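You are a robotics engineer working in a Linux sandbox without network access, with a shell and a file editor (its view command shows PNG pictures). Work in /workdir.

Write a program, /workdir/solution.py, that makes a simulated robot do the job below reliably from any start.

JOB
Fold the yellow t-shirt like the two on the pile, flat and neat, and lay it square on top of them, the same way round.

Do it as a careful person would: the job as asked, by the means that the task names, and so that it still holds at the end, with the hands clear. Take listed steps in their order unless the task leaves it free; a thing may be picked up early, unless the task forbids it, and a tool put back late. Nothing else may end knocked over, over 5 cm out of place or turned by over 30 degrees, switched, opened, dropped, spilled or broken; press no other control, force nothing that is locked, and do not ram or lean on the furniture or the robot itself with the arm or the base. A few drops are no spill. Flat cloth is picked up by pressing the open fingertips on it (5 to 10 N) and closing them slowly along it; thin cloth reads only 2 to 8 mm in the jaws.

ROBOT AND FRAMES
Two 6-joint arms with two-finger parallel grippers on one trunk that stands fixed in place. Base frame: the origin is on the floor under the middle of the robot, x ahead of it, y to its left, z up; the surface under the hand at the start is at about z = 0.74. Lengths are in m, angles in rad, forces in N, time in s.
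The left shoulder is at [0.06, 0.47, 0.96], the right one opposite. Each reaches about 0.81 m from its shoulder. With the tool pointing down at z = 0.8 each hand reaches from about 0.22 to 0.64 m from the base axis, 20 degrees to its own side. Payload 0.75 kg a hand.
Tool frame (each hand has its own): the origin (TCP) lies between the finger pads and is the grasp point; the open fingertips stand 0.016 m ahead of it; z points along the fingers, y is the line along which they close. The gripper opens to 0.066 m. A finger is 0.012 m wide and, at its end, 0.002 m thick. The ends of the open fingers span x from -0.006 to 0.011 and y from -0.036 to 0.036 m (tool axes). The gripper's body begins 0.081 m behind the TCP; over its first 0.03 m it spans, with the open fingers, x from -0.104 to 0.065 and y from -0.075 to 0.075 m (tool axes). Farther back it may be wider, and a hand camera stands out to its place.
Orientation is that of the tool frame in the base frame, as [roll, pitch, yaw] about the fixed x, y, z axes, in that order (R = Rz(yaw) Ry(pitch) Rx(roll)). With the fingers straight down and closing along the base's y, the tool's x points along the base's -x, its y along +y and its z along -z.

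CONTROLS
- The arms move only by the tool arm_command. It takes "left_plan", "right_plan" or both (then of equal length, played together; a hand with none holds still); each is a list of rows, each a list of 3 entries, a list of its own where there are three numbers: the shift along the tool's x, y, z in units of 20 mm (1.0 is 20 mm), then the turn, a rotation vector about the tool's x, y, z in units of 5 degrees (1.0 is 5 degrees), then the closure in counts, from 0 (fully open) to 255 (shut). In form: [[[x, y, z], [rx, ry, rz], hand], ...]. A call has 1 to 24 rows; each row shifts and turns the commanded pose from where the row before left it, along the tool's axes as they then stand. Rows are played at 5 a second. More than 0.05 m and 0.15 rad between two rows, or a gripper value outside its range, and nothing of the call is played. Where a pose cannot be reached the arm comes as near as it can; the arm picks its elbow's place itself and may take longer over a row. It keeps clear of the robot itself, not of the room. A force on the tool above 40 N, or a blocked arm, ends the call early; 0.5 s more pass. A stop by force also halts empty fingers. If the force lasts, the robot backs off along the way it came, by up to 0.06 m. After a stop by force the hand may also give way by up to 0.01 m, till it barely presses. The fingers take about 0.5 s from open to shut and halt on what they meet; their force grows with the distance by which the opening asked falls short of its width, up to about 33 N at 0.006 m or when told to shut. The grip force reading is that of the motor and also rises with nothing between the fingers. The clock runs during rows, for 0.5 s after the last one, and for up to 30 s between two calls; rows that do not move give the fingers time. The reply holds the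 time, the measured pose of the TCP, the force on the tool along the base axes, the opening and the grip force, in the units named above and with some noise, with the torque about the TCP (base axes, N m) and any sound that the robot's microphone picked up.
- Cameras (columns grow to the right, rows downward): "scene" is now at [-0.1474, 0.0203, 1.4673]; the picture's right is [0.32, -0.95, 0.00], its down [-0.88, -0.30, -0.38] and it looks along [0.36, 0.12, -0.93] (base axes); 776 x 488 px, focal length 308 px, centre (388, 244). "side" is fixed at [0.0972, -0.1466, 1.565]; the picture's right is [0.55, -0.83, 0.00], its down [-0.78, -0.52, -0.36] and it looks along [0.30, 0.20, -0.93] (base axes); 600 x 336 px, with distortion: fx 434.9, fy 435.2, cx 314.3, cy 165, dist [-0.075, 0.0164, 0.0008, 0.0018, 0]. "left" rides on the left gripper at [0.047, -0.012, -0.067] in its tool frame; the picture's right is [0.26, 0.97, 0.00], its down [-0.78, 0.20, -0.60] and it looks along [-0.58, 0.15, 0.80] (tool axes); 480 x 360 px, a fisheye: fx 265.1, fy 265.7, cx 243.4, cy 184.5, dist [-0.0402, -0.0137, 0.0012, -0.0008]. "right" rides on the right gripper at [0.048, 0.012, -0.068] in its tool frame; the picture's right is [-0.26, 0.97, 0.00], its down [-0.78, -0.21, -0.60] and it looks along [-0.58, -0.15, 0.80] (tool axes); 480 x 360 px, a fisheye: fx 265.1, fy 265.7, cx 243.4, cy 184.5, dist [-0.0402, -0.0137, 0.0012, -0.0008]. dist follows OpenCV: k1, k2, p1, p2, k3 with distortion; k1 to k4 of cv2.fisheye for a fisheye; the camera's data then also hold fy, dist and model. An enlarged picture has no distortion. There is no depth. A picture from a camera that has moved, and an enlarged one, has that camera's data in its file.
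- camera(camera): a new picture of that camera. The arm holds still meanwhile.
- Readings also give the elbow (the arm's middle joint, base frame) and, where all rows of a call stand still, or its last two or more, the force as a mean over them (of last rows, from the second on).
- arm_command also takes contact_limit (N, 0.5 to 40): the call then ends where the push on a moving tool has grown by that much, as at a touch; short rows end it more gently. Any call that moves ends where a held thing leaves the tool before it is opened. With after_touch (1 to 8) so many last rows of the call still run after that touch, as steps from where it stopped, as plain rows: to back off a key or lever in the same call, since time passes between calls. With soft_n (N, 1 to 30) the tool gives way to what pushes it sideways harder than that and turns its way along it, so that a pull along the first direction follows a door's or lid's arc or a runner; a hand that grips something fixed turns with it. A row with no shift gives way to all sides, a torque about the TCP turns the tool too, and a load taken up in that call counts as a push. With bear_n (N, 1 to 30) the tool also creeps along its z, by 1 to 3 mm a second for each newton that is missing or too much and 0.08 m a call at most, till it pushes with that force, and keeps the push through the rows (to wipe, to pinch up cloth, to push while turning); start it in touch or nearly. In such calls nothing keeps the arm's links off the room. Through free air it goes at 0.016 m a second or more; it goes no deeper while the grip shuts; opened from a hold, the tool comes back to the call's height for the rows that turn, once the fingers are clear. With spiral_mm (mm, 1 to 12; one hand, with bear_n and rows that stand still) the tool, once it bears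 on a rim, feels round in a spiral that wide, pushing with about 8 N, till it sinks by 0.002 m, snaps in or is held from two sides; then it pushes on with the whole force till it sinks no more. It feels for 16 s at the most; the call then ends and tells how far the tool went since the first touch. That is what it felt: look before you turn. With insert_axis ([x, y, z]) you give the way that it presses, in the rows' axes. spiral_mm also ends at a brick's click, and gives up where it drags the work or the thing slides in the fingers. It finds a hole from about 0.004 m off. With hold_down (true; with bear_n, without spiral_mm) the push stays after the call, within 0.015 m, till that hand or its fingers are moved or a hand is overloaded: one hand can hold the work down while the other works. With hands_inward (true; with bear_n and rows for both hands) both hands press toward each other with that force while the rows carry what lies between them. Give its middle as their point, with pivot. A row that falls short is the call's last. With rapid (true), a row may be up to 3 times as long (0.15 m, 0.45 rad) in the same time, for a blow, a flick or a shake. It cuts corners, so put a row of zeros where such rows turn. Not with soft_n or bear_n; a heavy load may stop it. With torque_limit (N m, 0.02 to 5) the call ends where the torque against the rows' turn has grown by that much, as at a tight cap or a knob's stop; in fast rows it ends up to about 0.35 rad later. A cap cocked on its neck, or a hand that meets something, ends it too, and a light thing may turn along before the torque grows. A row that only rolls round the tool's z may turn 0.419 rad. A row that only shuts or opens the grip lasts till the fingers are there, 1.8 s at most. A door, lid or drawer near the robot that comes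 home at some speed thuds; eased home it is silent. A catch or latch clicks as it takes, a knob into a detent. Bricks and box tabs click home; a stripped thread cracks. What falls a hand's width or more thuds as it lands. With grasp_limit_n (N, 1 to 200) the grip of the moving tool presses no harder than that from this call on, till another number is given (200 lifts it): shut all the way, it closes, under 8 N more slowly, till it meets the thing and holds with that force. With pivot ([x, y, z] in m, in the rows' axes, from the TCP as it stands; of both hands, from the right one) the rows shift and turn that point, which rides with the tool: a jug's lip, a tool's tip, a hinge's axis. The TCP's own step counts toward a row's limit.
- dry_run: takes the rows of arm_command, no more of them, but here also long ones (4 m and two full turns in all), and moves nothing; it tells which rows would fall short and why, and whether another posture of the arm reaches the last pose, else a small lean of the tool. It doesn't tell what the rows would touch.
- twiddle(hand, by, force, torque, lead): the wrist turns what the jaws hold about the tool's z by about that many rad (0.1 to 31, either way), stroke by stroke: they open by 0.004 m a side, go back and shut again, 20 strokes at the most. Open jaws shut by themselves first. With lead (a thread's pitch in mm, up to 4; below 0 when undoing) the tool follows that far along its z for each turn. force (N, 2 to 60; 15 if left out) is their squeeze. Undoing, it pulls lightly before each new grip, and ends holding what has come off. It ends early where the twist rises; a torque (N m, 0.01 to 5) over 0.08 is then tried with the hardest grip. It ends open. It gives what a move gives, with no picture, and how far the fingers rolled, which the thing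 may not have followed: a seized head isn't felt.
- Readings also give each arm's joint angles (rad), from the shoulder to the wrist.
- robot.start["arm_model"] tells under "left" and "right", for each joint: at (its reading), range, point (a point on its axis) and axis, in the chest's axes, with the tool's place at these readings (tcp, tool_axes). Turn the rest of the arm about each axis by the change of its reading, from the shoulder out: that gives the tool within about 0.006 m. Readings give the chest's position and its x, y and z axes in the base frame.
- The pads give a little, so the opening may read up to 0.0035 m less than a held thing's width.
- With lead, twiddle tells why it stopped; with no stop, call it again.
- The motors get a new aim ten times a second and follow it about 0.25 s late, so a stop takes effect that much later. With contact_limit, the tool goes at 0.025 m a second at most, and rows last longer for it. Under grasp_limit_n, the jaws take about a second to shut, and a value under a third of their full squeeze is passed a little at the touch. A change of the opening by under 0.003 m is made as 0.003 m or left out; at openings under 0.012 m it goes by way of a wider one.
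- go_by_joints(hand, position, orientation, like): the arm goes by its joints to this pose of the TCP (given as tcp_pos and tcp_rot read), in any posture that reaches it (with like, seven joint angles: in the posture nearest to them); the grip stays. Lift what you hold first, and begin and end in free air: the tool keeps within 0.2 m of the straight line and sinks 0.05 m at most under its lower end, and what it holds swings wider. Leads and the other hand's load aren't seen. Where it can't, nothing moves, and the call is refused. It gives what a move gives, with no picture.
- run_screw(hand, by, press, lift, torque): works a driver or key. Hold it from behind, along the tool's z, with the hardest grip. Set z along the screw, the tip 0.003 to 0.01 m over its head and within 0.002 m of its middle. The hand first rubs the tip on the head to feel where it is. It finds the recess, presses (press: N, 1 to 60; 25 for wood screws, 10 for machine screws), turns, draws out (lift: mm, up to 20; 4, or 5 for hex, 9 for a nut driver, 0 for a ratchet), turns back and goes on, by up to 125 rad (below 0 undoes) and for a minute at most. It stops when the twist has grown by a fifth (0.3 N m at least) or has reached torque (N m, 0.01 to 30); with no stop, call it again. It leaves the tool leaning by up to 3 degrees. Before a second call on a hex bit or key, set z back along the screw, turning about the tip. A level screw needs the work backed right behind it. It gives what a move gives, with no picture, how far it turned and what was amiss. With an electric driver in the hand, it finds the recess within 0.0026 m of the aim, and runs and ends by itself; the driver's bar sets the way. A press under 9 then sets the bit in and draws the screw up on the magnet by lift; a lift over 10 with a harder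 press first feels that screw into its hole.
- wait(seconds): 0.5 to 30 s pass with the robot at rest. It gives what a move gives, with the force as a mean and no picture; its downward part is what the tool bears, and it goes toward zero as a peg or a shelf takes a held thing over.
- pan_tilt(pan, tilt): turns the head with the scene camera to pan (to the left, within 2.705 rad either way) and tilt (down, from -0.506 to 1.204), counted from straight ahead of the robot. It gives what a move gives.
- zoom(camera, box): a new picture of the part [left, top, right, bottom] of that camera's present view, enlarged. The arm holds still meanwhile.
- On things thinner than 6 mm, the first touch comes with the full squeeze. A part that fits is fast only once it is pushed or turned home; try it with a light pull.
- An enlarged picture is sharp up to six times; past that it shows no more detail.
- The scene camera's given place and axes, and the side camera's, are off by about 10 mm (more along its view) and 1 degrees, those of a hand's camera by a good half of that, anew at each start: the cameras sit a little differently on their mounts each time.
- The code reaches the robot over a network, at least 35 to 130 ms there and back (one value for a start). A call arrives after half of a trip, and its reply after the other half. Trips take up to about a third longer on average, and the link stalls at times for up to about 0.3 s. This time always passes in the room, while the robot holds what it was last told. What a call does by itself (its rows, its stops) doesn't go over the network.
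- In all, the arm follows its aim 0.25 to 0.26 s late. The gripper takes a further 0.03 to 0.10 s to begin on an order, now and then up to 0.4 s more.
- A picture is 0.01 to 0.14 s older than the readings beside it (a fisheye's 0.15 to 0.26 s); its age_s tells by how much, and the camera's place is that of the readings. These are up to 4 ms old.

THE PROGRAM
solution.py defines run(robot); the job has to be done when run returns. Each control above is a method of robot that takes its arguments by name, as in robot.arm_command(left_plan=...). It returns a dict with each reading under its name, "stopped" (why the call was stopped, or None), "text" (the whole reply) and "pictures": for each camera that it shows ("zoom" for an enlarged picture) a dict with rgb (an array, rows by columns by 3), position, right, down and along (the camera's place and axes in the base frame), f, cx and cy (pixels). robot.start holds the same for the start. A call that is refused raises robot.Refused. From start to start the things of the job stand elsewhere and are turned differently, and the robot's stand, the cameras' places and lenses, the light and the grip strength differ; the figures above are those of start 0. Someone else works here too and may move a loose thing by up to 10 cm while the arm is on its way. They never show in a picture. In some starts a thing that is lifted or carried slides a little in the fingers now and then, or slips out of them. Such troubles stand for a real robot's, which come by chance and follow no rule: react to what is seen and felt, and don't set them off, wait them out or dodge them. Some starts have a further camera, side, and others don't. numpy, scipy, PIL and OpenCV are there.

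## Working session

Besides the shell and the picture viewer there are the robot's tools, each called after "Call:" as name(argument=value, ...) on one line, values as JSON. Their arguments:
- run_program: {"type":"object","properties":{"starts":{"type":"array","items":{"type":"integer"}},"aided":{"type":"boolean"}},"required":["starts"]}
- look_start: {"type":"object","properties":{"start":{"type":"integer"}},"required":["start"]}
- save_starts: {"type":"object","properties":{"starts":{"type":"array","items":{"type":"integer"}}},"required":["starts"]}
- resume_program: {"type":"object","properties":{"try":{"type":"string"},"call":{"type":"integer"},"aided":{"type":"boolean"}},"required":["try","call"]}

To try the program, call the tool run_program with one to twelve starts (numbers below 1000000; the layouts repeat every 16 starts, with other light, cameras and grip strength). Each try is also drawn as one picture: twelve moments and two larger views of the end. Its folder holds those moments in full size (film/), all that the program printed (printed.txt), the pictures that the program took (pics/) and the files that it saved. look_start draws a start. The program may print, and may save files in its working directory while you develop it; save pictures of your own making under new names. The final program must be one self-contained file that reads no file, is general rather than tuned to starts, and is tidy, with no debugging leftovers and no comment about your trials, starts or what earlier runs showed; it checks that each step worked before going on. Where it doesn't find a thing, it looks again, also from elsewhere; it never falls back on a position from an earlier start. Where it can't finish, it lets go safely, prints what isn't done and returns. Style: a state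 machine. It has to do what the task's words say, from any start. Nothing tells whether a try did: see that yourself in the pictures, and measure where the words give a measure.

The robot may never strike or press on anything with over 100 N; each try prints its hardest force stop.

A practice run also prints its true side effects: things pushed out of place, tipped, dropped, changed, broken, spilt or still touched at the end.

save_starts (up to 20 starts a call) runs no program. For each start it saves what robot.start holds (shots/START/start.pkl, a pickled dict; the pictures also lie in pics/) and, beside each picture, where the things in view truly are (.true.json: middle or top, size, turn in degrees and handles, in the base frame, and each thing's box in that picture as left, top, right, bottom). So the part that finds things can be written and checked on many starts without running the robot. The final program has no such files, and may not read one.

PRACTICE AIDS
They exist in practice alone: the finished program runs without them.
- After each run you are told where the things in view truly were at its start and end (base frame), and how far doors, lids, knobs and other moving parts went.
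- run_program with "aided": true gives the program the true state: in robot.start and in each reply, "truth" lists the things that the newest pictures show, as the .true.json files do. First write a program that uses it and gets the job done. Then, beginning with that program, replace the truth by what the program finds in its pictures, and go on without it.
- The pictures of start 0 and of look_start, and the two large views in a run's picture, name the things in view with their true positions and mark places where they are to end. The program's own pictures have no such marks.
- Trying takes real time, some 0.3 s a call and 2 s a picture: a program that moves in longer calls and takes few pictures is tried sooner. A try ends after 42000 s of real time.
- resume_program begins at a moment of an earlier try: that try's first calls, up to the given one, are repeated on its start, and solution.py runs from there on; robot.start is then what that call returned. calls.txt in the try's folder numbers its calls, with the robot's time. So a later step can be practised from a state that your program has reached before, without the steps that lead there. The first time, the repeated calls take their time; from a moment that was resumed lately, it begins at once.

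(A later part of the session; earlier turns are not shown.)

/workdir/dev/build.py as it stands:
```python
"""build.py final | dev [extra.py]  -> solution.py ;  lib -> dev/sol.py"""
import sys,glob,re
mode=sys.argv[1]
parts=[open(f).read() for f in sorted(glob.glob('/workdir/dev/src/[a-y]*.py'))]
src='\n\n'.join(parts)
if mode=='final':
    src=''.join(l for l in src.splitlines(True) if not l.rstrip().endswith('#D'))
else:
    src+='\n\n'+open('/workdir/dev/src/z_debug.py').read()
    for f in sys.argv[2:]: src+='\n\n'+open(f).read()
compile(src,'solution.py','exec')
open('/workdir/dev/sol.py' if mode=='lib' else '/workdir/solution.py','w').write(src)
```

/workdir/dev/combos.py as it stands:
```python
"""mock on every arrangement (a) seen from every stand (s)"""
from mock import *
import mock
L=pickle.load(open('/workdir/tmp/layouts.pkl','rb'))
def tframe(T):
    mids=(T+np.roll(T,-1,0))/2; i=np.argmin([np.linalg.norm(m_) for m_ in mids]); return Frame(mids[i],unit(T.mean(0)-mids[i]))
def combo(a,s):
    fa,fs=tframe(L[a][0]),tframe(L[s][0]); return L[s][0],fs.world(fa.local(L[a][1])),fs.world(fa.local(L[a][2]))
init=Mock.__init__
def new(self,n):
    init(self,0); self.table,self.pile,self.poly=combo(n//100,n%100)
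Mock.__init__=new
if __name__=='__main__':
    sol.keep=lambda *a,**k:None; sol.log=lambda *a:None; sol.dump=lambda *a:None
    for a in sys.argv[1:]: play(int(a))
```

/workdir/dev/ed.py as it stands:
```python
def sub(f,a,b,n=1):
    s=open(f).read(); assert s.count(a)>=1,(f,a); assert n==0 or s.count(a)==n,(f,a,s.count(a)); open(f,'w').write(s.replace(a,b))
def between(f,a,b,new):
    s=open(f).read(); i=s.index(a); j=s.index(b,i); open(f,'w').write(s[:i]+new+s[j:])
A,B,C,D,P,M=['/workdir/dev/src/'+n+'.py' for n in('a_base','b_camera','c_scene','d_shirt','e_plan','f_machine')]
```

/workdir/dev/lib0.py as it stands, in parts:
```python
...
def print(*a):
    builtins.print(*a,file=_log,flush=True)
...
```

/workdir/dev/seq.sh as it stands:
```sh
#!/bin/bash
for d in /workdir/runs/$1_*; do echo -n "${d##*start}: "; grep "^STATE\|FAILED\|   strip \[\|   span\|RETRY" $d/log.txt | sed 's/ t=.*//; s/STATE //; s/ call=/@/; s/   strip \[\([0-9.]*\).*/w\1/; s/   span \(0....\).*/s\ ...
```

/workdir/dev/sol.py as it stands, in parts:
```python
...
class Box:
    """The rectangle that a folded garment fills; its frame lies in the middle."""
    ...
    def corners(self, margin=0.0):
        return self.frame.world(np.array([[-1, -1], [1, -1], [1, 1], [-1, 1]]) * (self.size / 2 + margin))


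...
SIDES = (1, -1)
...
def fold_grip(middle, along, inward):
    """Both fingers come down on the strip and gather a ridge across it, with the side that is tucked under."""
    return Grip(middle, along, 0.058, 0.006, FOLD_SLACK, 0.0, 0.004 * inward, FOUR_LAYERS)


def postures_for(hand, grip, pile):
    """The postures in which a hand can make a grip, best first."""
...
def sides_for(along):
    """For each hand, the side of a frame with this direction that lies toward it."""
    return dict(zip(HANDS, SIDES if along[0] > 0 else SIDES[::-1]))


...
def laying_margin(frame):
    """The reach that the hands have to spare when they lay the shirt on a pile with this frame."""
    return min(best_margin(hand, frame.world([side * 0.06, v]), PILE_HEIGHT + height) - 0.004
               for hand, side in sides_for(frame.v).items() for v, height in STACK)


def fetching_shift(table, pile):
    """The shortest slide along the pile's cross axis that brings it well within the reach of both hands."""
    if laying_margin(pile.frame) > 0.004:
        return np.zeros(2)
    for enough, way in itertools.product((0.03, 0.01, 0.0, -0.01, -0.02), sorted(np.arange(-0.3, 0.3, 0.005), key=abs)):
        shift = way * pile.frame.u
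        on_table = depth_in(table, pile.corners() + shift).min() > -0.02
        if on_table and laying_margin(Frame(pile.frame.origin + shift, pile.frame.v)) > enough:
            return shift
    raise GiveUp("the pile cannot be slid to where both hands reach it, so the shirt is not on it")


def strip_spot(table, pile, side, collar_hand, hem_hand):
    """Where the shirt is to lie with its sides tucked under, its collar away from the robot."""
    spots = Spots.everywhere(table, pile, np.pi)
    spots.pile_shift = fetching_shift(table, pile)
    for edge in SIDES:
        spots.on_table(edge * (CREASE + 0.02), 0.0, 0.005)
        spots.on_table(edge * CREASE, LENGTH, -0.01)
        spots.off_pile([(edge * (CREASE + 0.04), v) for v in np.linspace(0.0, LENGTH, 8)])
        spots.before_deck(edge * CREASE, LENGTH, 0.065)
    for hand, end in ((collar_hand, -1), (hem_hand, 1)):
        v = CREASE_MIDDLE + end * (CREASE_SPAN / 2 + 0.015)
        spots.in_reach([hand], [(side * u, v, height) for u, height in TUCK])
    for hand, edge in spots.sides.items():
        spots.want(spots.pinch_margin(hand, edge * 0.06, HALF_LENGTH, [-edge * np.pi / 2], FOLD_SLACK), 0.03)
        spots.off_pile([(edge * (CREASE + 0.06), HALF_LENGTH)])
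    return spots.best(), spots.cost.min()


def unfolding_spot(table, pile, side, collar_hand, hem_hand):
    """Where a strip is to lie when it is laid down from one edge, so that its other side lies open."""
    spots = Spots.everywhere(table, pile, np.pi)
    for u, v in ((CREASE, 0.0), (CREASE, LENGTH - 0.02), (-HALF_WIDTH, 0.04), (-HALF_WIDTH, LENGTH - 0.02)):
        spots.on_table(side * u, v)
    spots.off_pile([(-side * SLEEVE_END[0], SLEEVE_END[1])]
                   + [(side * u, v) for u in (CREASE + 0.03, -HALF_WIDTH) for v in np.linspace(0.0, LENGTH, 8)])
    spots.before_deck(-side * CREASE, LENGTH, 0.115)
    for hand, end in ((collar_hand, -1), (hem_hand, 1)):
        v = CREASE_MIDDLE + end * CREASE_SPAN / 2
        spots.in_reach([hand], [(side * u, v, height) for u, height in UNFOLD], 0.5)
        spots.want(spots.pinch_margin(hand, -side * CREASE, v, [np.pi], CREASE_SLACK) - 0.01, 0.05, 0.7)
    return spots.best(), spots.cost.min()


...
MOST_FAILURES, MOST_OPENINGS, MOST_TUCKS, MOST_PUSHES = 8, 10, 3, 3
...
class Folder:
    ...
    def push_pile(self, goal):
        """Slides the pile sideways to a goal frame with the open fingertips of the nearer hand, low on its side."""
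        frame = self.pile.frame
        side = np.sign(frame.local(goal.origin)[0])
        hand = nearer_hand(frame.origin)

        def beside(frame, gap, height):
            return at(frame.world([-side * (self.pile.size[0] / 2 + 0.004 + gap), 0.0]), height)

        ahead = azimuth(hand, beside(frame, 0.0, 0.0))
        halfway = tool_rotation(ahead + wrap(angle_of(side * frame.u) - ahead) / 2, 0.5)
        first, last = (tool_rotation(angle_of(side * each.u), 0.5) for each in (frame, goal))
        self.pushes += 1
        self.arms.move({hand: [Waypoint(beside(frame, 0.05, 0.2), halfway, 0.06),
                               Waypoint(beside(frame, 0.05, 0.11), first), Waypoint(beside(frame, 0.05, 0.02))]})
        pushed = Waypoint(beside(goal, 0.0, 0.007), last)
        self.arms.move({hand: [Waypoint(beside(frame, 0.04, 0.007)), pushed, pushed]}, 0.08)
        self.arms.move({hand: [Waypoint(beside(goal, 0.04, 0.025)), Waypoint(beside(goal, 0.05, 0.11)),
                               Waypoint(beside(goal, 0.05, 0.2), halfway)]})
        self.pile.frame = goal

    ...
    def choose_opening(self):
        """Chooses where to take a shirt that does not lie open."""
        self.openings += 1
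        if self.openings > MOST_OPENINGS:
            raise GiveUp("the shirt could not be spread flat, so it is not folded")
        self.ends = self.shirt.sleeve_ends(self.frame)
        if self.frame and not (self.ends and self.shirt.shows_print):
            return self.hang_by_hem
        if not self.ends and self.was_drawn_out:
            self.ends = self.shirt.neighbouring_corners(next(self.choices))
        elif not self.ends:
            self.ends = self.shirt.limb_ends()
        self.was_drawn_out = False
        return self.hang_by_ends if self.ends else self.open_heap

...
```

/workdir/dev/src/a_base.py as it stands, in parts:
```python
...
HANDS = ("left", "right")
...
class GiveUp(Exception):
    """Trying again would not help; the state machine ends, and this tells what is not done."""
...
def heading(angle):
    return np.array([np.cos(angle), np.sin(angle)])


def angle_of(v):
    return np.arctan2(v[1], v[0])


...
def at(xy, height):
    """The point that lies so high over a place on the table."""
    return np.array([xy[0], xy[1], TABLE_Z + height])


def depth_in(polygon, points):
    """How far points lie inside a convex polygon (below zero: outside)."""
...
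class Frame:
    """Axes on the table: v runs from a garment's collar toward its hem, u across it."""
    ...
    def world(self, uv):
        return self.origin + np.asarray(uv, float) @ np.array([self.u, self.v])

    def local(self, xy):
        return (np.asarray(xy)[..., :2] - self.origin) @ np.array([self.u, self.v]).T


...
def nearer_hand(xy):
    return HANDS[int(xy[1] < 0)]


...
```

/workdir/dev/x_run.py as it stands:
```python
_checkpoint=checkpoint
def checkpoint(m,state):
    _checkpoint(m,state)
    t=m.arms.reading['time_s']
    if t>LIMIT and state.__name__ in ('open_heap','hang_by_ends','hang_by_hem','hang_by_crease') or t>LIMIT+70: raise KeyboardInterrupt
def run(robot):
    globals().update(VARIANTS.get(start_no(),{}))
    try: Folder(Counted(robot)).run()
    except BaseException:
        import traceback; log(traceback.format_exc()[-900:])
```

```bash
cd /workdir/dev; PYTHONPATH=. python3 -c "
from ed import *
sub(P,'PILE_ROOM = 0.033 ','PILE_ROOM = 0.04  ')"; python3 build.py lib x_par.py; cat > shifts.py <<'EOF'
from combos import *
for s in (0,1,2,6,7):
  for a in range(16):
    T,P_,_=combo(a,s); B=Box(P_,[-1,0]); m0=laying_margin(B.frame)
    if m0>.004: continue
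    out=[]
    for dev in (0,.17,.35):
        best=None
        for enough in (.03,.01,0,-.01):
            for way in np.arange(0,.35,.005):
                d=way*heading(angle_of(-B.frame.u)+dev)
                if laying_margin(Frame(B.frame.origin+d,B.frame.v))>enough and depth_in(T,B.corners()+d).min()>-.02: best=(enough,way); break
            if best: break
        out.append(best and (best[0],round(best[1],3)))
    print(s,a,B.frame.origin.round(2),round(np.degrees(angle_of(-B.frame.v))),round(m0,3),out)
EOF
python3 shifts.py | sed 's/np.float64//g'
```

```text
0 1 [ 0.48 -0.29] 15 -0.035 [(0.03, (0.075)), (0.03, (0.07)), (0.03, (0.07))]
0 2 [ 0.48 -0.29] 17 -0.035 [(0.03, (0.07)), (0.03, (0.07)), (0.03, (0.07))]
0 4 [ 0.4  -0.26] -2 -0.005 [(0.03, (0.045)), (0.03, (0.04)), (0.03, (0.04))]
0 5 [ 0.4  -0.27] -2 -0.011 [(0.03, (0.055)), (0.03, (0.05)), (0.03, (0.045))]
0 6 [ 0.41 -0.3 ] -13 -0.066 [(0.03, (0.15)), (0.03, (0.125)), (0.03, (0.11))]
0 7 [ 0.4  -0.29] -5 -0.041 [(0.03, (0.095)), (0.03, (0.085)), (0.03, (0.08))]
0 8 [ 0.42 -0.24] -20 -0.039 [(0.03, (0.135)), (0.03, (0.105)), (0.03, (0.09))]
0 10 [ 0.43 -0.29] 6 -0.035 [(0.03, (0.075)), (0.03, (0.07)), (0.03, (0.07))]
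0 11 [ 0.34 -0.29] -13 -0.026 [(0.03, (0.08)), (0.03, (0.07)), (0.03, (0.065))]
0 12 [ 0.43 -0.29] 8 -0.026 [(0.03, (0.065)), (0.03, (0.06)), (0.03, (0.06))]
0 15 [ 0.45 -0.24] 7 0.002 [(0.03, (0.035)), (0.03, (0.035)), (0.03, (0.03))]
1 0 [ 0.38 -0.28] -7 -0.024 [(0.03, (0.075)), (0.03, (0.065)), (0.03, (0.06))]
1 1 [ 0.5  -0.32] 15 -0.077 [(0.03, (0.12)), (0.03, (0.115)), (0.03, (0.11))]
1 2 [ 0.51 -0.32] 17 -0.077 [(0.03, (0.12)), (0.03, (0.11)), (0.03, (0.11))]
1 3 [ 0.38 -0.33] 10 -0.024 [(0.03, (0.06)), (0.03, (0.055)), (0.03, (0.055))]
1 4 [ 0.43 -0.29] -2 -0.047 [(0.03, (0.1)), (0.03, (0.09)), (0.03, (0.085))]
1 5 [ 0.42 -0.3 ] -2 -0.053 [(0.03, (0.105)), (0.03, (0.095)), (0.03, (0.09))]
1 6 [ 0.43 -0.33] -13 -0.108 [(0.03, (0.225)), (0.03, (0.185)), (0.03, (0.16))]
1 7 [ 0.43 -0.32] -5 -0.083 [(0.03, (0.155)), (0.03, (0.135)), (0.03, (0.12))]
1 8 [ 0.44 -0.27] -20 -0.081 [(0.03, (0.235)), (0.03, (0.175)), (0.03, (0.145))]
1 9 [ 0.4  -0.33] 11 -0.033 [(0.03, (0.07)), (0.03, (0.065)), (0.03, (0.065))]
1 10 [ 0.46 -0.32] 6 -0.076 [(0.03, (0.125)), (0.03, (0.115)), (0.03, (0.11))]
1 11 [ 0.37 -0.32] -13 -0.067 [(0.03, (0.14)), (0.03, (0.12)), (0.03, (0.11))]
1 12 [ 0.46 -0.32] 8 -0.067 [(0.03, (0.115)), (0.03, (0.105)), (0.03, (0.1))]
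1 13 [ 0.37 -0.3 ] 17 -0.001 [(0.03, (0.035)), (0.03, (0.035)), (0.03, (0.035))]
1 14 [ 0.48 -0.27] 9 -0.035 [(0.03, (0.08)), (0.03, (0.07)), (0.03, (0.07))]
1 15 [ 0.47 -0.27] 7 -0.04 [(0.03, (0.085)), (0.03, (0.08)), (0.03, (0.075))]
2 6 [ 0.47 -0.19] -13 -0.012 [(0.03, (0.075)), (0.03, (0.06)), (0.03, (0.055))]
7 0 [ 0.37 -0.4 ] -7 -0.126 [(0.03, (0.2)), (0.03, (0.18)), (0.03, (0.165))]
7 1 [ 0.49 -0.44] 15 -0.173 [(0.03, (0.215)), (0.03, (0.205)), (0.03, (0.21))]
7 2 [ 0.49 -0.45] 17 -0.18 [(0.03, (0.215)), (0.03, (0.215)), (0.03, (0.22))]
7 3 [ 0.37 -0.45] 11 -0.137 [(0.03, (0.17)), None, None]
7 4 [ 0.42 -0.41] -2 -0.146 [(0.03, (0.22)), (0.03, (0.195)), (0.03, (0.18))]
7 5 [ 0.41 -0.43] -1 -0.153 [(0.03, (0.225)), (0.03, (0.2)), (0.03, (0.19))]
7 6 [ 0.42 -0.46] -13 -0.209 [(0.01, (0.335)), (0.03, (0.3)), (0.03, (0.265))]
7 7 [ 0.42 -0.45] -5 -0.183 [(0.03, (0.275)), (0.03, (0.245)), (0.03, (0.225))]
7 8 [ 0.43 -0.4 ] -19 -0.179 [(0, (0.345)), (0.03, (0.305)), (0.03, (0.255))]
7 9 [ 0.39 -0.45] 12 -0.143 [(0.03, (0.175)), (0.01, (0.155)), None]
7 10 [ 0.45 -0.45] 6 -0.174 [(0.03, (0.23)), (0.03, (0.215)), (0.03, (0.205))]
7 11 [ 0.36 -0.45] -13 -0.172 [(0.03, (0.285)), (0.03, (0.24)), (0.03, (0.22))]
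7 12 [ 0.45 -0.45] 8 -0.165 [(0.03, (0.215)), (0.03, (0.205)), (0.03, (0.2))]
7 13 [ 0.36 -0.43] 18 -0.119 [(-0.01, (0.11)), None, None]
7 14 [ 0.47 -0.4 ] 10 -0.129 [(0.03, (0.18)), (0.03, (0.165)), (0.03, (0.16))]
7 15 [ 0.46 -0.4 ] 7 -0.134 [(0.03, (0.19)), (0.03, (0.175)), (0.03, (0.17))]
```

```bash
cd /workdir/dev; cat > /tmp/e.py <<'EOF'
from ed import *
between(P,'def fetching_shift','def strip_spot','''def fetching_shift(table, pile):
    """The shortest slide, about along its cross axis, that brings the pile well within the reach of both hands."""
    if laying_margin(pile.frame) > 0.004:
        return np.zeros(2)
    slides = sorted(itertools.product(np.arange(-0.3, 0.3, 0.005), (0.0, -0.25, 0.25)),
                    key=lambda slide: abs(slide[0]) + 0.1 * abs(slide[1]))
    for enough, (way, slant) in itertools.product((0.03, 0.01, 0.0, -0.01, -0.02), slides):
        shift = way * heading(angle_of(pile.frame.u) + slant)
        on_table = depth_in(table, pile.corners() + shift).min() > -0.02
        if on_table and laying_margin(Frame(pile.frame.origin + shift, pile.frame.v)) > enough:
            return shift
    raise GiveUp("the pile cannot be slid to where both hands reach it, so the shirt is not on it")


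''')
sub(M,'''        side = np.sign(frame.local(goal.origin)[0])
        hand = nearer_hand(frame.origin)

        def beside(frame, gap, height):
            return at(frame.world([-side * (self.pile.size[0] / 2 + 0.004 + gap), 0.0]), height)
''','''        across, along = frame.local(goal.origin)
        side, hand = np.sign(across), nearer_hand(frame.origin)
        contact = -np.array([side, np.clip(along / abs(across), -0.3, 0.3)]) * (self.pile.size[0] / 2 + 0.004)

        def beside(frame, gap, height):
            return at(frame.world(contact - [side * gap, 0.0]), height)
''')
EOF
PYTHONPATH=. python3 /tmp/e.py; python3 build.py lib x_par.py
A=""; for s in 0 1 2; do for a in $(seq 1 15); do A="$A $((a*100+s))"; done; done
B=""; for s in 6 7 10; do for a in $(seq 1 15); do B="$B $((a*100+s))"; done; done
(OMP_NUM_THREADS=1 python3 combos.py $A > ../tmp/c1.txt 2>&1 &  OMP_NUM_THREADS=1 python3 combos.py $B > ../tmp/c2.txt 2>&1; wait); cat ../tmp/c1.txt ../tmp/c2.txt | grep -v "lies folded\|  shift\|open_heap failed\|  slide" | sed 's/np.float64//g; s/lay_op assess hang_b stretc tuck_s check_/../; s/take_s lay_on flatte check_ finish/../; s/assess choose open_h spread/S/; s/fetch_ check_/F/g' | sed "s/('pile', 'return_pile', 'right'): ([0-9.]*)//; s/('pile', 'open_heap', 'right'): (0.00[0-4])//" | cut -c1-170
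```

```text
100 t=152 reach 0.0000 gap -0.001 .. F .. return finish {} [0.65 0.11] [-1.  0.]
200 t=152 reach 0.0000 gap -0.001 .. F .. return finish {} [0.65 0.11] [-1.  0.]
300 t=130 reach 0.0000 gap -0.001 .. .. {} [0.65 0.11] [-1.  0.]
400 t=151 reach 0.0000 gap -0.001 .. F .. return finish {, } [0.65 0.11] [-1.  0.]
500 t=151 reach 0.0000 gap -0.001 .. F .. return finish {} [0.65 0.11] [-1.  0.]
600 t=155 reach 0.0002 gap -0.001 .. F .. return finish {} [0.65 0.11] [-1.  0.]
700 t=152 reach 0.0000 gap -0.001 .. F .. return finish {} [0.65 0.11] [-1.  0.]
800 t=156 reach 0.0000 gap -0.001 .. F .. return finish {} [0.65 0.11] [-1.  0.]
900 t=130 reach 0.0000 gap -0.001 .. .. {} [0.65 0.11] [-1.  0.]
1000 t=151 reach 0.0000 gap -0.001 .. F .. return finish {} [0.65 0.11] [-1.  0.]
1100 t=151 reach 0.0000 gap -0.001 .. F .. return finish {} [0.65 0.11] [-1.  0.]
1200 t=151 reach 0.0000 gap -0.001 .. F .. return finish {} [0.65 0.11] [-1.  0.]
1300 t=129 reach 0.0001 gap -0.001 .. .. {} [0.65 0.11] [-1.  0.]
1400 t=142 reach 0.0000 gap -0.001 S .. .. {} [0.65 0.11] [-1.  0.]
1500 t=151 reach 0.0001 gap -0.001 .. F .. return finish {} [0.65 0.11] [-1.  0.]
101 t=153 reach 0.0001 gap -0.001 .. F .. return finish {} [0.65 0.06] [-1.  0.]
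201 t=153 reach 0.0000 gap -0.001 .. F .. return finish {} [0.65 0.06] [-1.  0.]
301 t=149 reach 0.0001 gap -0.001 .. F .. return finish {} [0.65 0.06] [-1.  0.]
401 t=152 reach 0.0001 gap -0.001 .. F .. return finish {, } [0.65 0.07] [-1.  0.]
501 t=152 reach 0.0000 gap -0.001 .. F .. return finish {} [0.65 0.06] [-1.  0.]
601 t=158 reach 0.0002 gap -0.001 .. F .. return finish {} [0.65 0.1 ] [-1.  0.]
701 t=152 reach 0.0001 gap -0.001 .. F .. return finish {} [0.65 0.06] [-1.  0.]
801 t=161 reach 0.0001 gap -0.005 .. F .. return finish {} [0.65 0.14] [-1.  0.]
901 t=151 reach 0.0000 gap -0.001 .. F .. return finish {, } [0.65 0.06] [-1.  0.]
1001 t=152 reach 0.0001 gap -0.001 .. F .. return finish {} [0.65 0.06] [-1.  0.]
1101 t=150 reach 0.0001 gap -0.001 .. F .. return finish {} [0.65 0.06] [-1.  0.]
1201 t=153 reach 0.0000 gap -0.001 .. F .. return finish {} [0.65 0.06] [-1.  0.]
1301 t=148 reach 0.0001 gap -0.001 .. F .. return finish {} [0.65 0.06] [-1.  0.]
1401 t=166 reach 0.0001 gap -0.003 S .. F .. return finish {} [0.66 0.12] [-1.  0.]
1501 t=152 reach 0.0000 gap -0.003 .. F .. return finish {, } [0.66 0.12] [-1.  0.]
102 t=133 reach 0.0000 gap -0.006 .. .. {} [0.68 0.12] [-1.  0.]
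202 t=134 reach 0.0000 gap -0.006 .. .. {} [0.68 0.12] [-1.  0.]
302 t=129 reach 0.0000 gap -0.005 .. .. {} [0.68 0.12] [-1.  0.]
402 t=145 reach 0.0001 gap -0.005 S .. .. {} [0.68 0.12] [-1.  0.]
502 t=144 reach 0.0001 gap -0.005 S .. .. {} [0.67 0.13] [-1.  0.]
take_strip failed: the shirt lies out of reach
602 t=182 reach 0.0001 gap -0.005 S .. F take_s slide_ check_ .. return finish {} [0.68 0.15] [-1.  0.]
702 t=130 reach 0.0000 gap -0.005 .. .. {} [0.68 0.12] [-1.  0.]
802 t=145 reach 0.0000 gap -0.005 S .. .. {} [0.67 0.13] [-1.  0.]
902 t=130 reach 0.0001 gap -0.005 .. .. {} [0.68 0.12] [-1.  0.]
1002 t=132 reach 0.0000 gap -0.005 .. .. {} [0.68 0.12] [-1.  0.]
1102 t=130 reach 0.0000 gap -0.005 .. .. {} [0.68 0.12] [-1.  0.]
1202 t=131 reach 0.0000 gap -0.005 .. .. {} [0.68 0.12] [-1.  0.]
1302 t=129 reach 0.0000 gap -0.005 .. .. {} [0.68 0.12] [-1.  0.]
1402 t=145 reach 0.0001 gap -0.005 S .. .. {} [0.68 0.13] [-1.  0.]
1502 t=143 reach 0.0000 gap -0.005 S .. .. {} [0.68 0.13] [-1.  0.]
106 t=131 reach 0.0000 gap -0.001 .. .. {} [0.65 0.11] [-1.  0.]
206 t=131 reach 0.0000 gap -0.001 .. .. {} [0.65 0.11] [-1.  0.]
306 t=128 reach 0.0001 gap -0.001 .. .. {} [0.65 0.11] [-1.  0.]
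406 t=130 reach 0.0000 gap -0.001 .. .. {} [0.65 0.11] [-1.  0.]
506 t=141 reach 0.0000 gap -0.001 S .. .. {} [0.65 0.11] [-1.  0.]
606 t=129 reach 0.0001 gap -0.001 .. .. {} [0.65 0.11] [-1.  0.]
706 t=129 reach 0.0001 gap -0.001 .. .. {} [0.65 0.11] [-1.  0.]
806 t=130 reach 0.0000 gap -0.003 .. .. {} [0.66 0.12] [-1.  0.]
906 t=128 reach 0.0000 gap -0.001 .. .. {} [0.65 0.11] [-1.  0.]
1006 t=129 reach 0.0000 gap -0.001 .. .. {} [0.65 0.11] [-1.  0.]
1106 t=130 reach 0.0001 gap -0.001 .. .. {} [0.65 0.11] [-1.  0.]
1206 t=129 reach 0.0000 gap -0.001 .. .. {} [0.65 0.11] [-1.  0.]
1306 t=128 reach 0.0001 gap -0.001 .. .. {} [0.65 0.11] [-1.  0.]
1406 t=140 reach 0.0001 gap -0.005 S .. .. {, ('pile', 'lay_open', 'right'): (0.001)} [0.65 0.14] [-1.  0.]
1506 t=129 reach 0.0000 gap -0.003 .. .. {, ('pile', 'lay_open', 'right'): (0.001)} [0.65 0.13] [-1.  0.]
107 t=156 reach 0.0000 gap -0.001 .. F .. return finish {} [0.65 0.06] [-1.  0.]
207 t=156 reach 0.0002 gap -0.001 .. F .. return finish {} [0.65 0.06] [-1.  0.]
307 t=154 reach 0.0000 gap -0.001 .. F .. return finish {} [0.65 0.06] [-1.  0.]
407 t=154 reach 0.0000 gap -0.001 .. F .. return finish {, } [0.65 0.06] [-1.  0.]
507 t=154 reach 0.0000 gap -0.001 .. F .. return finish {} [0.65 0.06] [-1.  0.]
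607 t=160 reach 0.0001 gap -0.001 .. F .. return finish {} [0.67 0.08] [-1.  0.]
707 t=156 reach 0.0001 gap -0.001 .. F .. return finish {} [0.65 0.06] [-1.  0.]
807 t=162 reach 0.0000 gap -0.008 .. F .. return finish {('table', 'take_strip', 'right'): (0.0), } [0.7  0.09] [-1.    0.09]
907 t=154 reach 0.0001 gap -0.001 .. F .. return finish {, } [0.65 0.06] [-1.  0.]
1007 t=157 reach 0.0000 gap -0.001 .. F .. return finish {} [0.65 0.06] [-1.  0.]
1107 t=156 reach 0.0002 gap -0.001 .. F .. return finish {} [0.65 0.06] [-1.  0.]
1207 t=156 reach 0.0002 gap -0.001 .. F .. return finish {} [0.65 0.06] [-1.  0.]
1307 t=153 reach 0.0000 gap -0.001 .. F .. return finish {} [0.65 0.06] [-1.  0.]
1407 t=166 reach 0.0002 gap -0.001 S .. F .. return finish {} [0.65 0.06] [-1.  0.]
1507 t=155 reach 0.0000 gap -0.001 .. F .. return finish {, } [0.65 0.06] [-1.  0.]
check_strip failed: the pile is not in view
110 t=93 reach 0.0000 gap 0.021 S .. F recove {} [0.61 0.05] [-0.64 -0.77]
check_strip failed: the pile is not in view
210 t=93 reach 0.0000 gap 0.021 S .. F recove {} [0.59 0.03] [-0.64 -0.77]
check_strip failed: the pile is not in view
310 t=76 reach 0.0001 gap 0.021 .. F recove {} [0.61 0.07] [-0.71 -0.71]
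take_strip failed: the shirt lies out of reach
lay_on_pile failed: the left hand would touch the robot's deck
410 t=126 reach 0.0001 gap -0.007 .. F take_s slide_ check_ take_s lay_on recove {, ('pile', 'slide_shirt', 'right'): (0.002)} [0.68 0.1 ] [-0.82 -0.57]
take_strip failed: the shirt lies out of reach
lay_on_pile failed: the left hand would touch the robot's deck
510 t=143 reach 0.0001 gap -0.004 S .. F take_s slide_ check_ take_s lay_on recove {} [0.67 0.09] [-0.82 -0.57]
lay_on_pile failed: the left hand would touch the robot's deck
610 t=117 reach 0.0000 gap -0.006 .. F take_s lay_on recove {} [0.64 0.07] [-0.77 -0.64]
lay_on_pile failed: the left hand would touch the robot's deck
710 t=116 reach 0.0000 gap -0.006 .. F take_s lay_on recove {} [0.66 0.07] [-0.82 -0.57]
check_strip failed: the pile is not in view
810 t=70 reach 0.0000 gap 0.018 .. recove {} [0.61 0.02] [-0.64 -0.77]
lay_on_pile failed: the left hand would touch the robot's deck
910 t=127 reach 0.0001 gap -0.006 S .. F take_s lay_on recove {} [0.58 0.05] [-0.64 -0.77]
check_strip failed: the pile is not in view
1010 t=80 reach 0.0000 gap 0.010 S .. recove {} [0.58 0.01] [-0.64 -0.77]
check_strip failed: the pile is not in view
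1110 t=82 reach 0.0001 gap 0.024 S .. recove {, ('pile', 'tuck_sides', 'right'): (0.002)} [0.59 0.03] [-0.71 -0.71]
lay_on_pile failed: the left hand would touch the robot's deck
1210 t=131 reach 0.0001 gap -0.006 S .. F take_s lay_on recove {} [0.59 0.04] [-0.64 -0.77]
check_strip failed: the pile is not in view
1310 t=74 reach 0.0001 gap 0.023 .. F recove {} [0.64 0.07] [-0.77 -0.64]
check_strip failed: the pile is not in view
1410 t=81 reach 0.0000 gap 0.011 S .. recove {} [0.61 0.03] [-0.64 -0.77]
check_strip failed: the pile is not in view
1510 t=80 reach 0.0000 gap 0.016 S .. recove {} [0.6  0.03] [-0.64 -0.77]
```

```bash
cd /workdir/dev; cat > l10b.py <<'EOF'
from combos import *
T,P_,_=combo(10,10); B=Box(P_,[-1,1]); print(B.frame.origin,np.degrees(angle_of(-B.frame.v)),B.size)
import copy
piles=[]
for turn in (0,10,20,30,45):
    ok=[]
    for x in np.arange(.22,.6,.01):
        for y in np.arange(-.35,.1,.01):
            b=copy.copy(B); b.frame=Frame([x,y],heading(angle_of(B.frame.v)+np.radians(turn)))
            if depth_in(T,b.corners()).min()<-.025: continue
            mg=laying_margin(b.frame)
            if mg>0.0: ok.append((b,mg))
    piles.append((turn,ok)); print(turn,len(ok),ok and max(m for _,m in ok), ok and min((b.frame.origin.round(2).tolist() for b,_ in ok),key=lambda p:p[0]+p[1]))
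far=copy.copy(B); far.frame=Frame([1.5,-1],B.frame.v)
strips=[]
for a in range(-20,100,10):
    n=0
    for x in np.arange(.35,.7,.015):
        for y in np.arange(-.2,.2,.015):
            f=Frame([x,y],-heading(np.radians(a))); C=f.world([[-.08,-.19],[.08,-.19],[.08,.195],[-.08,.195]])
            over=-depth_in(T,C).min()
            if over>.06: continue
            G={h:fold_grip(f.world([s*.057,0]),f.v,-s*f.u) for h,s in sides_for(f.v).items()}
            if all(postures_for(h,g,far) for h,g in G.items()): strips.append((a,f,C,over)); n+=1
    print('strip',a,n,min([s[3] for s in strips if s[0]==a],default=None))
for turn,ok in piles:
    best=[]
    for b,mg in ok:
        for a,f,C,over in strips:
            pts=np.vstack([np.linspace(C[i],C[i-1],12) for i in range(4)])
            gap=-depth_in(b.corners(),pts).max()
            best.append((min(gap-.02,mg,.03-over),round(gap,3),round(mg,3),round(over,3),a,f.origin.round(2),b.frame.origin.round(2)))
    best.sort(key=lambda r:-r[0]); print(turn,best[:2])
EOF
time python3 l10b.py | sed 's/np.float64//g'
```

```text
[ 0.356 -0.332] -40.000000000000014 [0.165 0.179]
0 201 0.05430929089197856 [0.25, -0.24]
10 219 0.054025948968625226 [0.24, -0.27]
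20 265 0.06375149550123926 [0.23, -0.29]
30 333 0.08301515097975098 [0.24, -0.29]
45 471 0.11520397185237807 [0.29, -0.33]
strip -20 0 None
strip -10 3 0.05100748240548761
strip 0 42 0.027701374684102165
strip 10 83 -0.010037877818675711
strip 20 106 -0.04305587189737575
strip 30 123 -0.07102494761274475
strip 40 138 -0.1024157389558693
strip 50 130 -0.0960309942582489
strip 60 106 -0.06581089918007471
strip 70 68 -0.02909879386143227
strip 80 32 0.00326804048354995
strip 90 5 0.04069490870920725
0 [((0.03438524878698801), (0.057), (0.034), (-0.02), 40, array([ 0.35, -0.2 ]), array([0.57, 0.06])), ((0.03438524878698801), (0.059), (0.034), (-0.025), 50, array([ 0.36, -0.2 ]), array([0.57, 0.06]))]
10 [((0.032881922138718), (0.053), (0.036), (-0.005), 60, array([ 0.38, -0.2 ]), array([0.58, 0.06])), ((0.0328396655608324), (0.066), (0.033), (-0.02), 40, array([ 0.35, -0.2 ]), array([0.59, 0.07]))]
20 [((0.03198293666181007), (0.053), (0.032), (-0.028), 70, array([ 0.58, -0.08]), array([ 0.28, -0.24])), ((0.0290563877551953), (0.049), (0.04), (-0.001), 10, array([ 0.44, -0.2 ]), array([0.59, 0.06]))]
30 [((0.04071981197242591), (0.067), (0.041), (-0.028), 70, array([ 0.58, -0.08]), array([ 0.27, -0.26])), ((0.03861436000774966), (0.059), (0.045), (-0.028), 70, array([ 0.58, -0.08]), array([ 0.28, -0.25]))]
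45 [((0.05872857241323745), (0.08), (0.064), (-0.029), 70, array([ 0.56, -0.09]), array([ 0.25, -0.28])), ((0.05835835096504263), (0.097), (0.064), (-0.028), 70, array([ 0.58, -0.08]), array([ 0.25, -0.28]))]
real	1m36.775s
user	1m36.789s
sys	0m0.142s
```

```bash
cd /workdir/dev; cat > costs.py <<'EOF'
from combos import *
for s in (10,1,2,7):
  for a in range(16):
    T,P_,_=combo(a,s); B=Box(P_,[-1,.5 if s==10 else 0]); B.size=np.array([.172,.188])
    try:
        R=[(strip_spot(T,B,side,*h),side,h[0]) for side in SIDES for h in (HANDS,HANDS[::-1])]
        (f,c),side,h=min(R,key=lambda r:r[0][1])
        if s==10 or c>.25: print(s,a,'shift',fetching_shift(T,B),'cost %.2f'%c,f.origin,round(np.degrees(angle_of(-f.v))),side,h)
    except GiveUp: print(s,a,'give up')
EOF
python3 costs.py
```

```text
10 0 shift [0.152 0.186] cost 0.79 [0.59 0.05] 50 -1 left
10 1 shift [0.081 0.278] cost 2.28 [0.61 0.04] 50 -1 left
10 2 shift [0.07  0.266] cost 2.33 [0.59 0.03] 50 -1 left
10 3 shift [0.095 0.135] cost 0.33 [0.61 0.07] 45 -1 left
10 4 shift [0.158 0.237] cost 0.94 [0.59 0.03] 50 -1 left
10 5 shift [0.159 0.243] cost 0.98 [0.58 0.03] 50 -1 left
10 6 give up
10 7 shift [0.163 0.215] cost 0.82 [0.6  0.03] 50 -1 left
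10 8 give up
10 9 shift [0.048 0.131] cost 0.86 [0.62 0.07] 45 -1 left
10 10 shift [0.113 0.24 ] cost 1.29 [0.59 0.02] 50 -1 left
10 11 shift [0.192 0.197] cost 0.76 [0.6  0.05] 45 -1 left
10 12 shift [0.117 0.265] cost 1.60 [0.58 0.03] 50 -1 left
10 13 shift [0.041 0.075] cost 0.33 [0.65 0.07] 40 -1 left
10 14 shift [0.1   0.245] cost 1.66 [0.61 0.04] 50 -1 left
10 15 shift [0.123 0.268] cost 1.58 [0.61 0.03] 50 -1 left
```

```bash
cd /workdir/dev; cat > /tmp/e.py <<'EOF'
from ed import *
sub(P,'''def unfolding_spot(''','''def has_room(table, pile):
    """Whether the hands reach enough of the table beside the pile to fold the shirt there."""
    return any(strip_spot(table, pile, side, *hands)[1] < 0.5 for side in SIDES for hands in (HANDS, HANDS[::-1]))


def unfolding_spot(''')
sub(M,'''        self.openings += 1
        if self.openings > MOST_OPENINGS:''','''        self.openings += 1
        if not has_room(self.table, self.pile):
            raise GiveUp("the hands reach too little of the table to fold the shirt beside the pile")
        if self.openings > MOST_OPENINGS:''')
EOF
PYTHONPATH=. python3 /tmp/e.py; python3 build.py lib x_par.py; python3 mock.py 10 7 2>&1 | cut -c1-200; cat > x_var.py <<'EOF'
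LIMIT=230
VARIANTS={n:{'FORCE_TUCKS':2} for n in (231,241)}
EOF
python3 build.py dev x_par.py x_var.py x_run.py; cp -r src src_079
```

```text
Not done: the hands reach too little of the table to fold the shirt beside the pile.
10 t=13 reach 0.0482 gap 0.081  {} [0. 0.] [1. 0.]
  shift [-0.039  0.227]
The shirt lies folded on the pile.
7 t=156 reach 0.0001 gap -0.001 lay_op assess hang_b stretc tuck_s check_ fetch_ check_ take_s lay_on flatte check_ finish return finish {('pile', 'return_pile', 'right'): np.float64(0.012)} [0.65 0.0
```

Call:
run_program(starts=[226,231,238,239,240,241])

```text
start 226: the program ran to its end; ended at 109 s after 81 calls; force stops 0; side effects: none; picture: runs/079_start226/film.png
truly, at the start (base frame, m): yellow t-shirt middle [0.468, 0.116, 0.763], its own corners (two of the hem, then the upper outer ends) [[0.377, 0.11, 0.742], [0.437, 0.041, 0.755], [0.509, 0.02, 0.752], [0.449, 0.222, 0.741]], the middle of its top edge [0.568, 0.066, 0.755], 24% lying open; folded blue t-shirt middle [0.538, -0.18, 0.77], turned -74.0 degrees; folded red t-shirt middle [0.541, -0.17, 0.75], turned -77.0 degrees
truly, at the end (base frame, m): yellow t-shirt middle [0.533, -0.168, 0.795], its own corners (two of the hem, then the upper outer ends) [[0.603, -0.106, 0.789], [0.621, -0.193, 0.789], [0.568, -0.116, 0.805], [0.562, -0.166, 0.786]], the middle of its top edge [0.627, -0.135, 0.781], 28% lying open
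The shirt lies folded on the pile.

start 231: the program ran to its end; ended at 264 s after 187 calls; force stops 1, the hardest at 42 N; side effects: none; picture: runs/079_start231/film.png
truly, at the start (base frame, m): yellow t-shirt middle [0.396, -0.179, 0.763], its own corners (two of the hem, then the upper outer ends) [[0.31, -0.211, 0.742], [0.388, -0.259, 0.755], [0.463, -0.259, 0.752], [0.348, -0.083, 0.741]], the middle of its top edge [0.507, -0.198, 0.755], 24% lying open; folded blue t-shirt middle [0.415, -0.45, 0.77], turned -96.0 degrees; folded red t-shirt middle [0.42, -0.445, 0.75], turned -99.0 degrees
truly, at the end (base frame, m): yellow t-shirt middle [0.528, -0.426, 0.762], its own corners (two of the hem, then the upper outer ends) [[0.398, -0.324, 0.742], [0.331, -0.477, 0.767], [0.594, -0.434, 0.741], [0.612, -0.242, 0.744]], the middle of its top edge [0.692, -0.466, 0.742], 64% lying open; folded blue t-shirt middle [0.434, -0.454, 0.77], turned -86.0 degrees; folded red t-shirt middle [0.438, -0.456, 0.75], turned -90.0 degrees
unfold_side failed: the left hand would touch the robot's deck
assess failed: the pile is not in view
survey failed: the pile is not in view
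survey failed: the pile is not in view
survey failed: the pile is not in view
survey failed: the pile is not in view
survey failed: the pile is not in view
survey failed: the pile is not in view
return_pile failed: the pile is not in view
Not done: the shirt is not folded.

start 238: the program ran to its end; ended at 12 s after 12 calls; force stops 0; side effects: none; picture: runs/079_start238/film.png
truly, at the start (base frame, m): yellow t-shirt middle [0.432, -0.044, 0.763], its own corners (two of the hem, then the upper outer ends) [[0.341, -0.05, 0.742], [0.401, -0.119, 0.755], [0.471, -0.138, 0.753], [0.413, 0.062, 0.741]], the middle of its top edge [0.532, -0.095, 0.755], 23% lying open; folded blue t-shirt middle [0.449, -0.237, 0.77], turned -83.0 degrees; folded red t-shirt middle [0.454, -0.228, 0.75], turned -85.0 degrees
truly, at the end (base frame, m): yellow t-shirt middle [0.432, -0.044, 0.763], its own corners (two of the hem, then the upper outer ends) [[0.341, -0.05, 0.742], [0.401, -0.119, 0.755], [0.471, -0.138, 0.753], [0.413, 0.062, 0.741]], the middle of its top edge [0.532, -0.095, 0.755], 23% lying open; folded blue t-shirt middle [0.449, -0.237, 0.77], turned -83.0 degrees; folded red t-shirt middle [0.454, -0.228, 0.75], turned -85.0 degrees
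open_heap failed: the shirt lies out of reach
slide_shirt failed: Can't pickle <class '<run_path>.Grip'>: import of module '<run_path>' failed
recover failed: Can't pickle <class '<run_path>.Grip'>: import of module '<run_path>' failed
release failed: Can't pickle <class '<run_path>.Grip'>: import of module '<run_path>' failed
recover failed: Can't pickle <class '<run_path>.Grip'>: import of module '<run_path>' failed
release failed: Can't pickle <class '<run_path>.Grip'>: import of module '<run_path>' failed
recover failed: Can't pickle <class '<run_path>.Grip'>: import of module '<run_path>' failed
release failed: Can't pickle <class '<run_path>.Grip'>: import of module '<run_path>' failed
recover failed: Can't pickle <class '<run_path>.Grip'>: import of module '<run_path>' failed
release failed: Can't pickle <class '<run_path>.Grip'>: import of module '<run_path>' failed
recover failed: Can't pickle <class '<run_path>.Grip'>: import of module '<run_path>' failed
Not done: the shirt is not folded.

start 239: the program ran to its end; ended at 116 s after 81 calls; force stops 0; side effects: none; picture: runs/079_start239/film.png
truly, at the start (base frame, m): yellow t-shirt middle [0.399, 0.097, 0.763], its own corners (two of the hem, then the upper outer ends) [[0.309, 0.112, 0.742], [0.353, 0.031, 0.755], [0.419, -0.005, 0.752], [0.404, 0.205, 0.741]], the middle of its top edge [0.487, 0.027, 0.755], 24% lying open; folded blue t-shirt middle [0.439, -0.136, 0.77], turned -84.0 degrees; folded red t-shirt middle [0.444, -0.128, 0.75], turned -86.0 degrees
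truly, at the end (base frame, m): yellow t-shirt middle [0.431, -0.132, 0.796], its own corners (two of the hem, then the upper outer ends) [[0.483, -0.086, 0.791], [0.509, -0.156, 0.79], [0.473, -0.08, 0.806], [0.49, -0.14, 0.783]], the middle of its top edge [0.533, -0.124, 0.782], 28% lying open
The shirt lies folded on the pile.

start 240: the program ran to its end; ended at 12 s after 12 calls; force stops 0; side effects: none; picture: runs/079_start240/film.png
truly, at the start (base frame, m): yellow t-shirt middle [0.369, -0.062, 0.763], its own corners (two of the hem, then the upper outer ends) [[0.282, -0.093, 0.742], [0.359, -0.142, 0.755], [0.434, -0.143, 0.752], [0.322, 0.035, 0.741]], the middle of its top edge [0.479, -0.083, 0.755], 24% lying open; folded blue t-shirt middle [0.355, -0.246, 0.77], turned -97.0 degrees; folded red t-shirt middle [0.36, -0.241, 0.75], turned -100.0 degrees
truly, at the end (base frame, m): yellow t-shirt middle [0.369, -0.062, 0.763], its own corners (two of the hem, then the upper outer ends) [[0.282, -0.093, 0.742], [0.359, -0.142, 0.755], [0.434, -0.143, 0.752], [0.322, 0.035, 0.741]], the middle of its top edge [0.479, -0.083, 0.755], 24% lying open; folded blue t-shirt middle [0.355, -0.246, 0.77], turned -97.0 degrees; folded red t-shirt middle [0.36, -0.241, 0.75], turned -100.0 degrees
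open_heap failed: the shirt lies out of reach
slide_shirt failed: Can't pickle <class '<run_path>.Grip'>: import of module '<run_path>' failed
recover failed: Can't pickle <class '<run_path>.Grip'>: import of module '<run_path>' failed
release failed: Can't pickle <class '<run_path>.Grip'>: import of module '<run_path>' failed
recover failed: Can't pickle <class '<run_path>.Grip'>: import of module '<run_path>' failed
release failed: Can't pickle <class '<run_path>.Grip'>: import of module '<run_path>' failed
recover failed: Can't pickle <class '<run_path>.Grip'>: import of module '<run_path>' failed
release failed: Can't pickle <class '<run_path>.Grip'>: import of module '<run_path>' failed
recover failed: Can't pickle <class '<run_path>.Grip'>: import of module '<run_path>' failed
release failed: Can't pickle <class '<run_path>.Grip'>: import of module '<run_path>' failed
recover failed: Can't pickle <class '<run_path>.Grip'>: import of module '<run_path>' failed
Not done: the shirt is not folded.

start 241: the program ran to its end; ended at 233 s after 152 calls; force stops 0; side effects: none; picture: runs/079_start241/film.png
truly, at the start (base frame, m): yellow t-shirt middle [0.421, -0.038, 0.763], its own corners (two of the hem, then the upper outer ends) [[0.33, -0.032, 0.742], [0.38, -0.108, 0.755], [0.449, -0.139, 0.752], [0.416, 0.069, 0.741]], the middle of its top edge [0.514, -0.101, 0.755], 23% lying open; folded blue t-shirt middle [0.505, -0.319, 0.77], turned -74.0 degrees; folded red t-shirt middle [0.509, -0.309, 0.75], turned -77.0 degrees
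truly, at the end (base frame, m): yellow t-shirt middle [0.492, -0.319, 0.797], its own corners (two of the hem, then the upper outer ends) [[0.523, -0.248, 0.8], [0.553, -0.297, 0.786], [0.543, -0.295, 0.803], [0.509, -0.3, 0.798]], the middle of its top edge [0.578, -0.296, 0.783], 27% lying open; folded blue t-shirt middle [0.507, -0.318, 0.77], turned -77.0 degrees; folded red t-shirt middle [0.51, -0.313, 0.75], turned -77.0 degrees
The shirt lies folded on the pile.
```

```bash
cd /workdir; dev/seq.sh 079; grep -n "STATE\|RETRY\|FAILED\|strip \|side \[\|option\|bumps\|taper" runs/079_start231/log.txt | cut -c1-200 | head -70
```

```text
226: assess@10 open_heap@14 spread@20 s0.387 lay_open@28 assess@30 hang_by_crease@34 stretch_crease@40 s0.337 check_strip@50 w0.156 take_strip@54 lay_on_pile@60 flatten@70 check_pile@77 
231: assess@8 open_heap@12 spread@19 s0.387 lay_open@27 assess@29 hang_by_crease@33 R['right'] stretch_crease@45 s0.320 check_strip@54 w0.178 hang_by_edge@58 R['left'] unfold_side@70 check_side@74 hang_by_crease@78 stretch_crease@84 s0.345 check_strip@96 w0.171 fetch_pile@100 check_strip@103 w0.171 hang_by_edge@107 unfold_side@114 !the left hand would touch the ! recover@117 assess@121 !the pile is not in view ! recover@124 !the pile is not in view ! recover@132 !the pile is not in view ! recover@140 !the pile is not in view ! recover@148 !the pile is not in view ! recover@156 !the pile is not in view ! recover@164 !the pile is not in view ! recover@172 return_pile@176 !the pile is not in view ! recover@182 
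238: assess@8 open_heap@12 !the shirt lies out of reach ! slide_shirt@12 !Can't pickle <class '<run_path! recover@12 !Can't pickle <class '<run_path! recover@12 !Can't pickle <class '<run_path! recover@12 !Can't pickle <class '<run_path! recover@12 !Can't pickle <class '<run_path! recover@12 !Can't pickle <class '<run_path! 
239: assess@8 open_heap@12 spread@18 s0.389 lay_open@26 assess@28 hang_by_crease@32 stretch_crease@38 s0.333 check_strip@48 w0.157 take_strip@52 lay_on_pile@58 flatten@68 check_pile@77 
240: assess@8 open_heap@12 !the shirt lies out of reach ! slide_shirt@12 !Can't pickle <class '<run_path! recover@12 !Can't pickle <class '<run_path! recover@12 !Can't pickle <class '<run_path! recover@12 !Can't pickle <class '<run_path! recover@12 !Can't pickle <class '<run_path! recover@12 !Can't pickle <class '<run_path! 
241: assess@8 open_heap@12 spread@18 s0.387 lay_open@26 assess@28 hang_by_crease@32 stretch_crease@38 s0.349 check_strip@49 w0.168 hang_by_edge@53 R['left', 'right'] unfold_side@72 check_side@76 hang_by_crease@80 R['left'] stretch_crease@92 s0.356 check_strip@103 w0.17 fetch_pile@107 check_strip@110 w0.17 take_strip@114 R['left'] lay_on_pile@123 flatten@133 check_pile@142 return_pile@145 
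1:STATE survey call=0 t=0.0 real=0
7:STATE assess call=8 t=9.4 real=10
12:STATE choose_opening call=12 t=12.8 real=16
14:STATE open_heap call=12 t=12.8 real=16
26:STATE spread call=19 t=23.0 real=138
36:STATE lay_open call=27 t=30.5 real=231
39:STATE assess call=29 t=35.9 real=291
45:STATE hang_by_crease call=33 t=38.7 real=295
46:   option 1 right 1.09 0.06 [ 0.64 -0.05] [-0.906  0.423]
47:   option -1 left 0.98 0.00 [0.65 0.06] [-1.  0.]
57:   RETRY ['right']
66:STATE stretch_crease call=45 t=57.4 real=462
75:STATE tuck_sides call=52 t=64.8 real=551
78:STATE check_strip call=54 t=71.5 real=632
82:   strip [0.178 0.365] [0.645 0.058] [-1.    -0.026] ends 0.016 0.375
85:   strip collar 0.01029649510974658 [0.006 0.001] print [-0.015  0.095]
86:   bumps 0.003 off middle 0.009
87:   taper 0.025
88:STATE hang_by_edge call=58 t=75.5 real=637
89:   option 1 right 1.61 0.02 [ 0.67 -0.26] [-0.966  0.259]
90:   option -1 left 0.52 0.18 [0.68 0.12] [-1.  0.]
100:   RETRY ['left']
109:STATE unfold_side call=70 t=95.8 real=869
114:STATE check_side call=74 t=106.6 real=971
118:   side [90. 90. 90. 90. 90. 90. 90. 90. 89. 89. 88. 88. 87.] collar 0.011057155712924554 [-0.    -0.001] area 0.08846015750365356
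119:STATE hang_by_crease call=78 t=111.2 real=976
120:   option -1 right 0.80 0.08 [ 0.63 -0.07] [-0.866  0.5  ]
130:STATE stretch_crease call=84 t=121.2 real=1026
141:STATE tuck_sides call=93 t=135.3 real=1173
145:STATE check_strip call=96 t=143.9 real=1308
149:   strip [0.171 0.37 ] [ 0.609 -0.038] [-0.917  0.399] ends 0.014 0.383
152:   strip collar 0.010893957583403705 [0.002 0.002] print [-0.014  0.107]
153:   bumps 0.013 off middle 0.008
154:   taper 0.018
155:STATE fetch_pile call=100 t=148.2 real=1314
159:STATE check_strip call=103 t=159.0 real=1329
163:   strip [0.171 0.37 ] [ 0.609 -0.038] [-0.917  0.399] ends 0.014 0.382
166:   strip collar 0.010744561796818852 [0.002 0.002] print [-0.014  0.107]
167:   bumps 0.013 off middle 0.008
168:   taper 0.017
169:STATE hang_by_edge call=107 t=160.9 real=1333
170:   option 1 right 0.35 0.22 [ 0.66 -0.3 ] [-0.985  0.174]
182:STATE unfold_side call=114 t=177.2 real=1653
186:   FAILED the left hand would touch the robot's deck 
187:STATE recover call=117 t=186.8 real=1885
188:STATE release call=117 t=186.8 real=1885
193:STATE assess call=121 t=195.3 real=1964
195:   FAILED the pile is not in view 
196:STATE recover call=124 t=196.3 real=1966
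197:STATE release call=124 t=196.3 real=1966
202:STATE survey call=128 t=200.7 real=1970
204:   FAILED the pile is not in view 
205:STATE recover call=132 t=203.0 real=1973
206:STATE release call=132 t=203.0 real=1973
211:STATE survey call=136 t=207.8 real=1977
213:   FAILED the pile is not in view 
214:STATE recover call=140 t=210.2 real=1980
215:STATE release call=140 t=210.2 real=1980
220:STATE survey call=144 t=215.0 real=1984
222:   FAILED the pile is not in view 
223:STATE recover call=148 t=217.6 real=1987
224:STATE release call=148 t=217.6 real=1987
229:STATE survey call=152 t=222.3 real=1991
231:   FAILED the pile is not in view 
232:STATE recover call=156 t=224.8 real=1994
233:STATE release call=156 t=224.8 real=1994
238:STATE survey call=160 t=229.6 real=1998
240:   FAILED the pile is not in view 
241:STATE recover call=164 t=231.9 real=2001
242:STATE release call=164 t=231.9 real=2001
```

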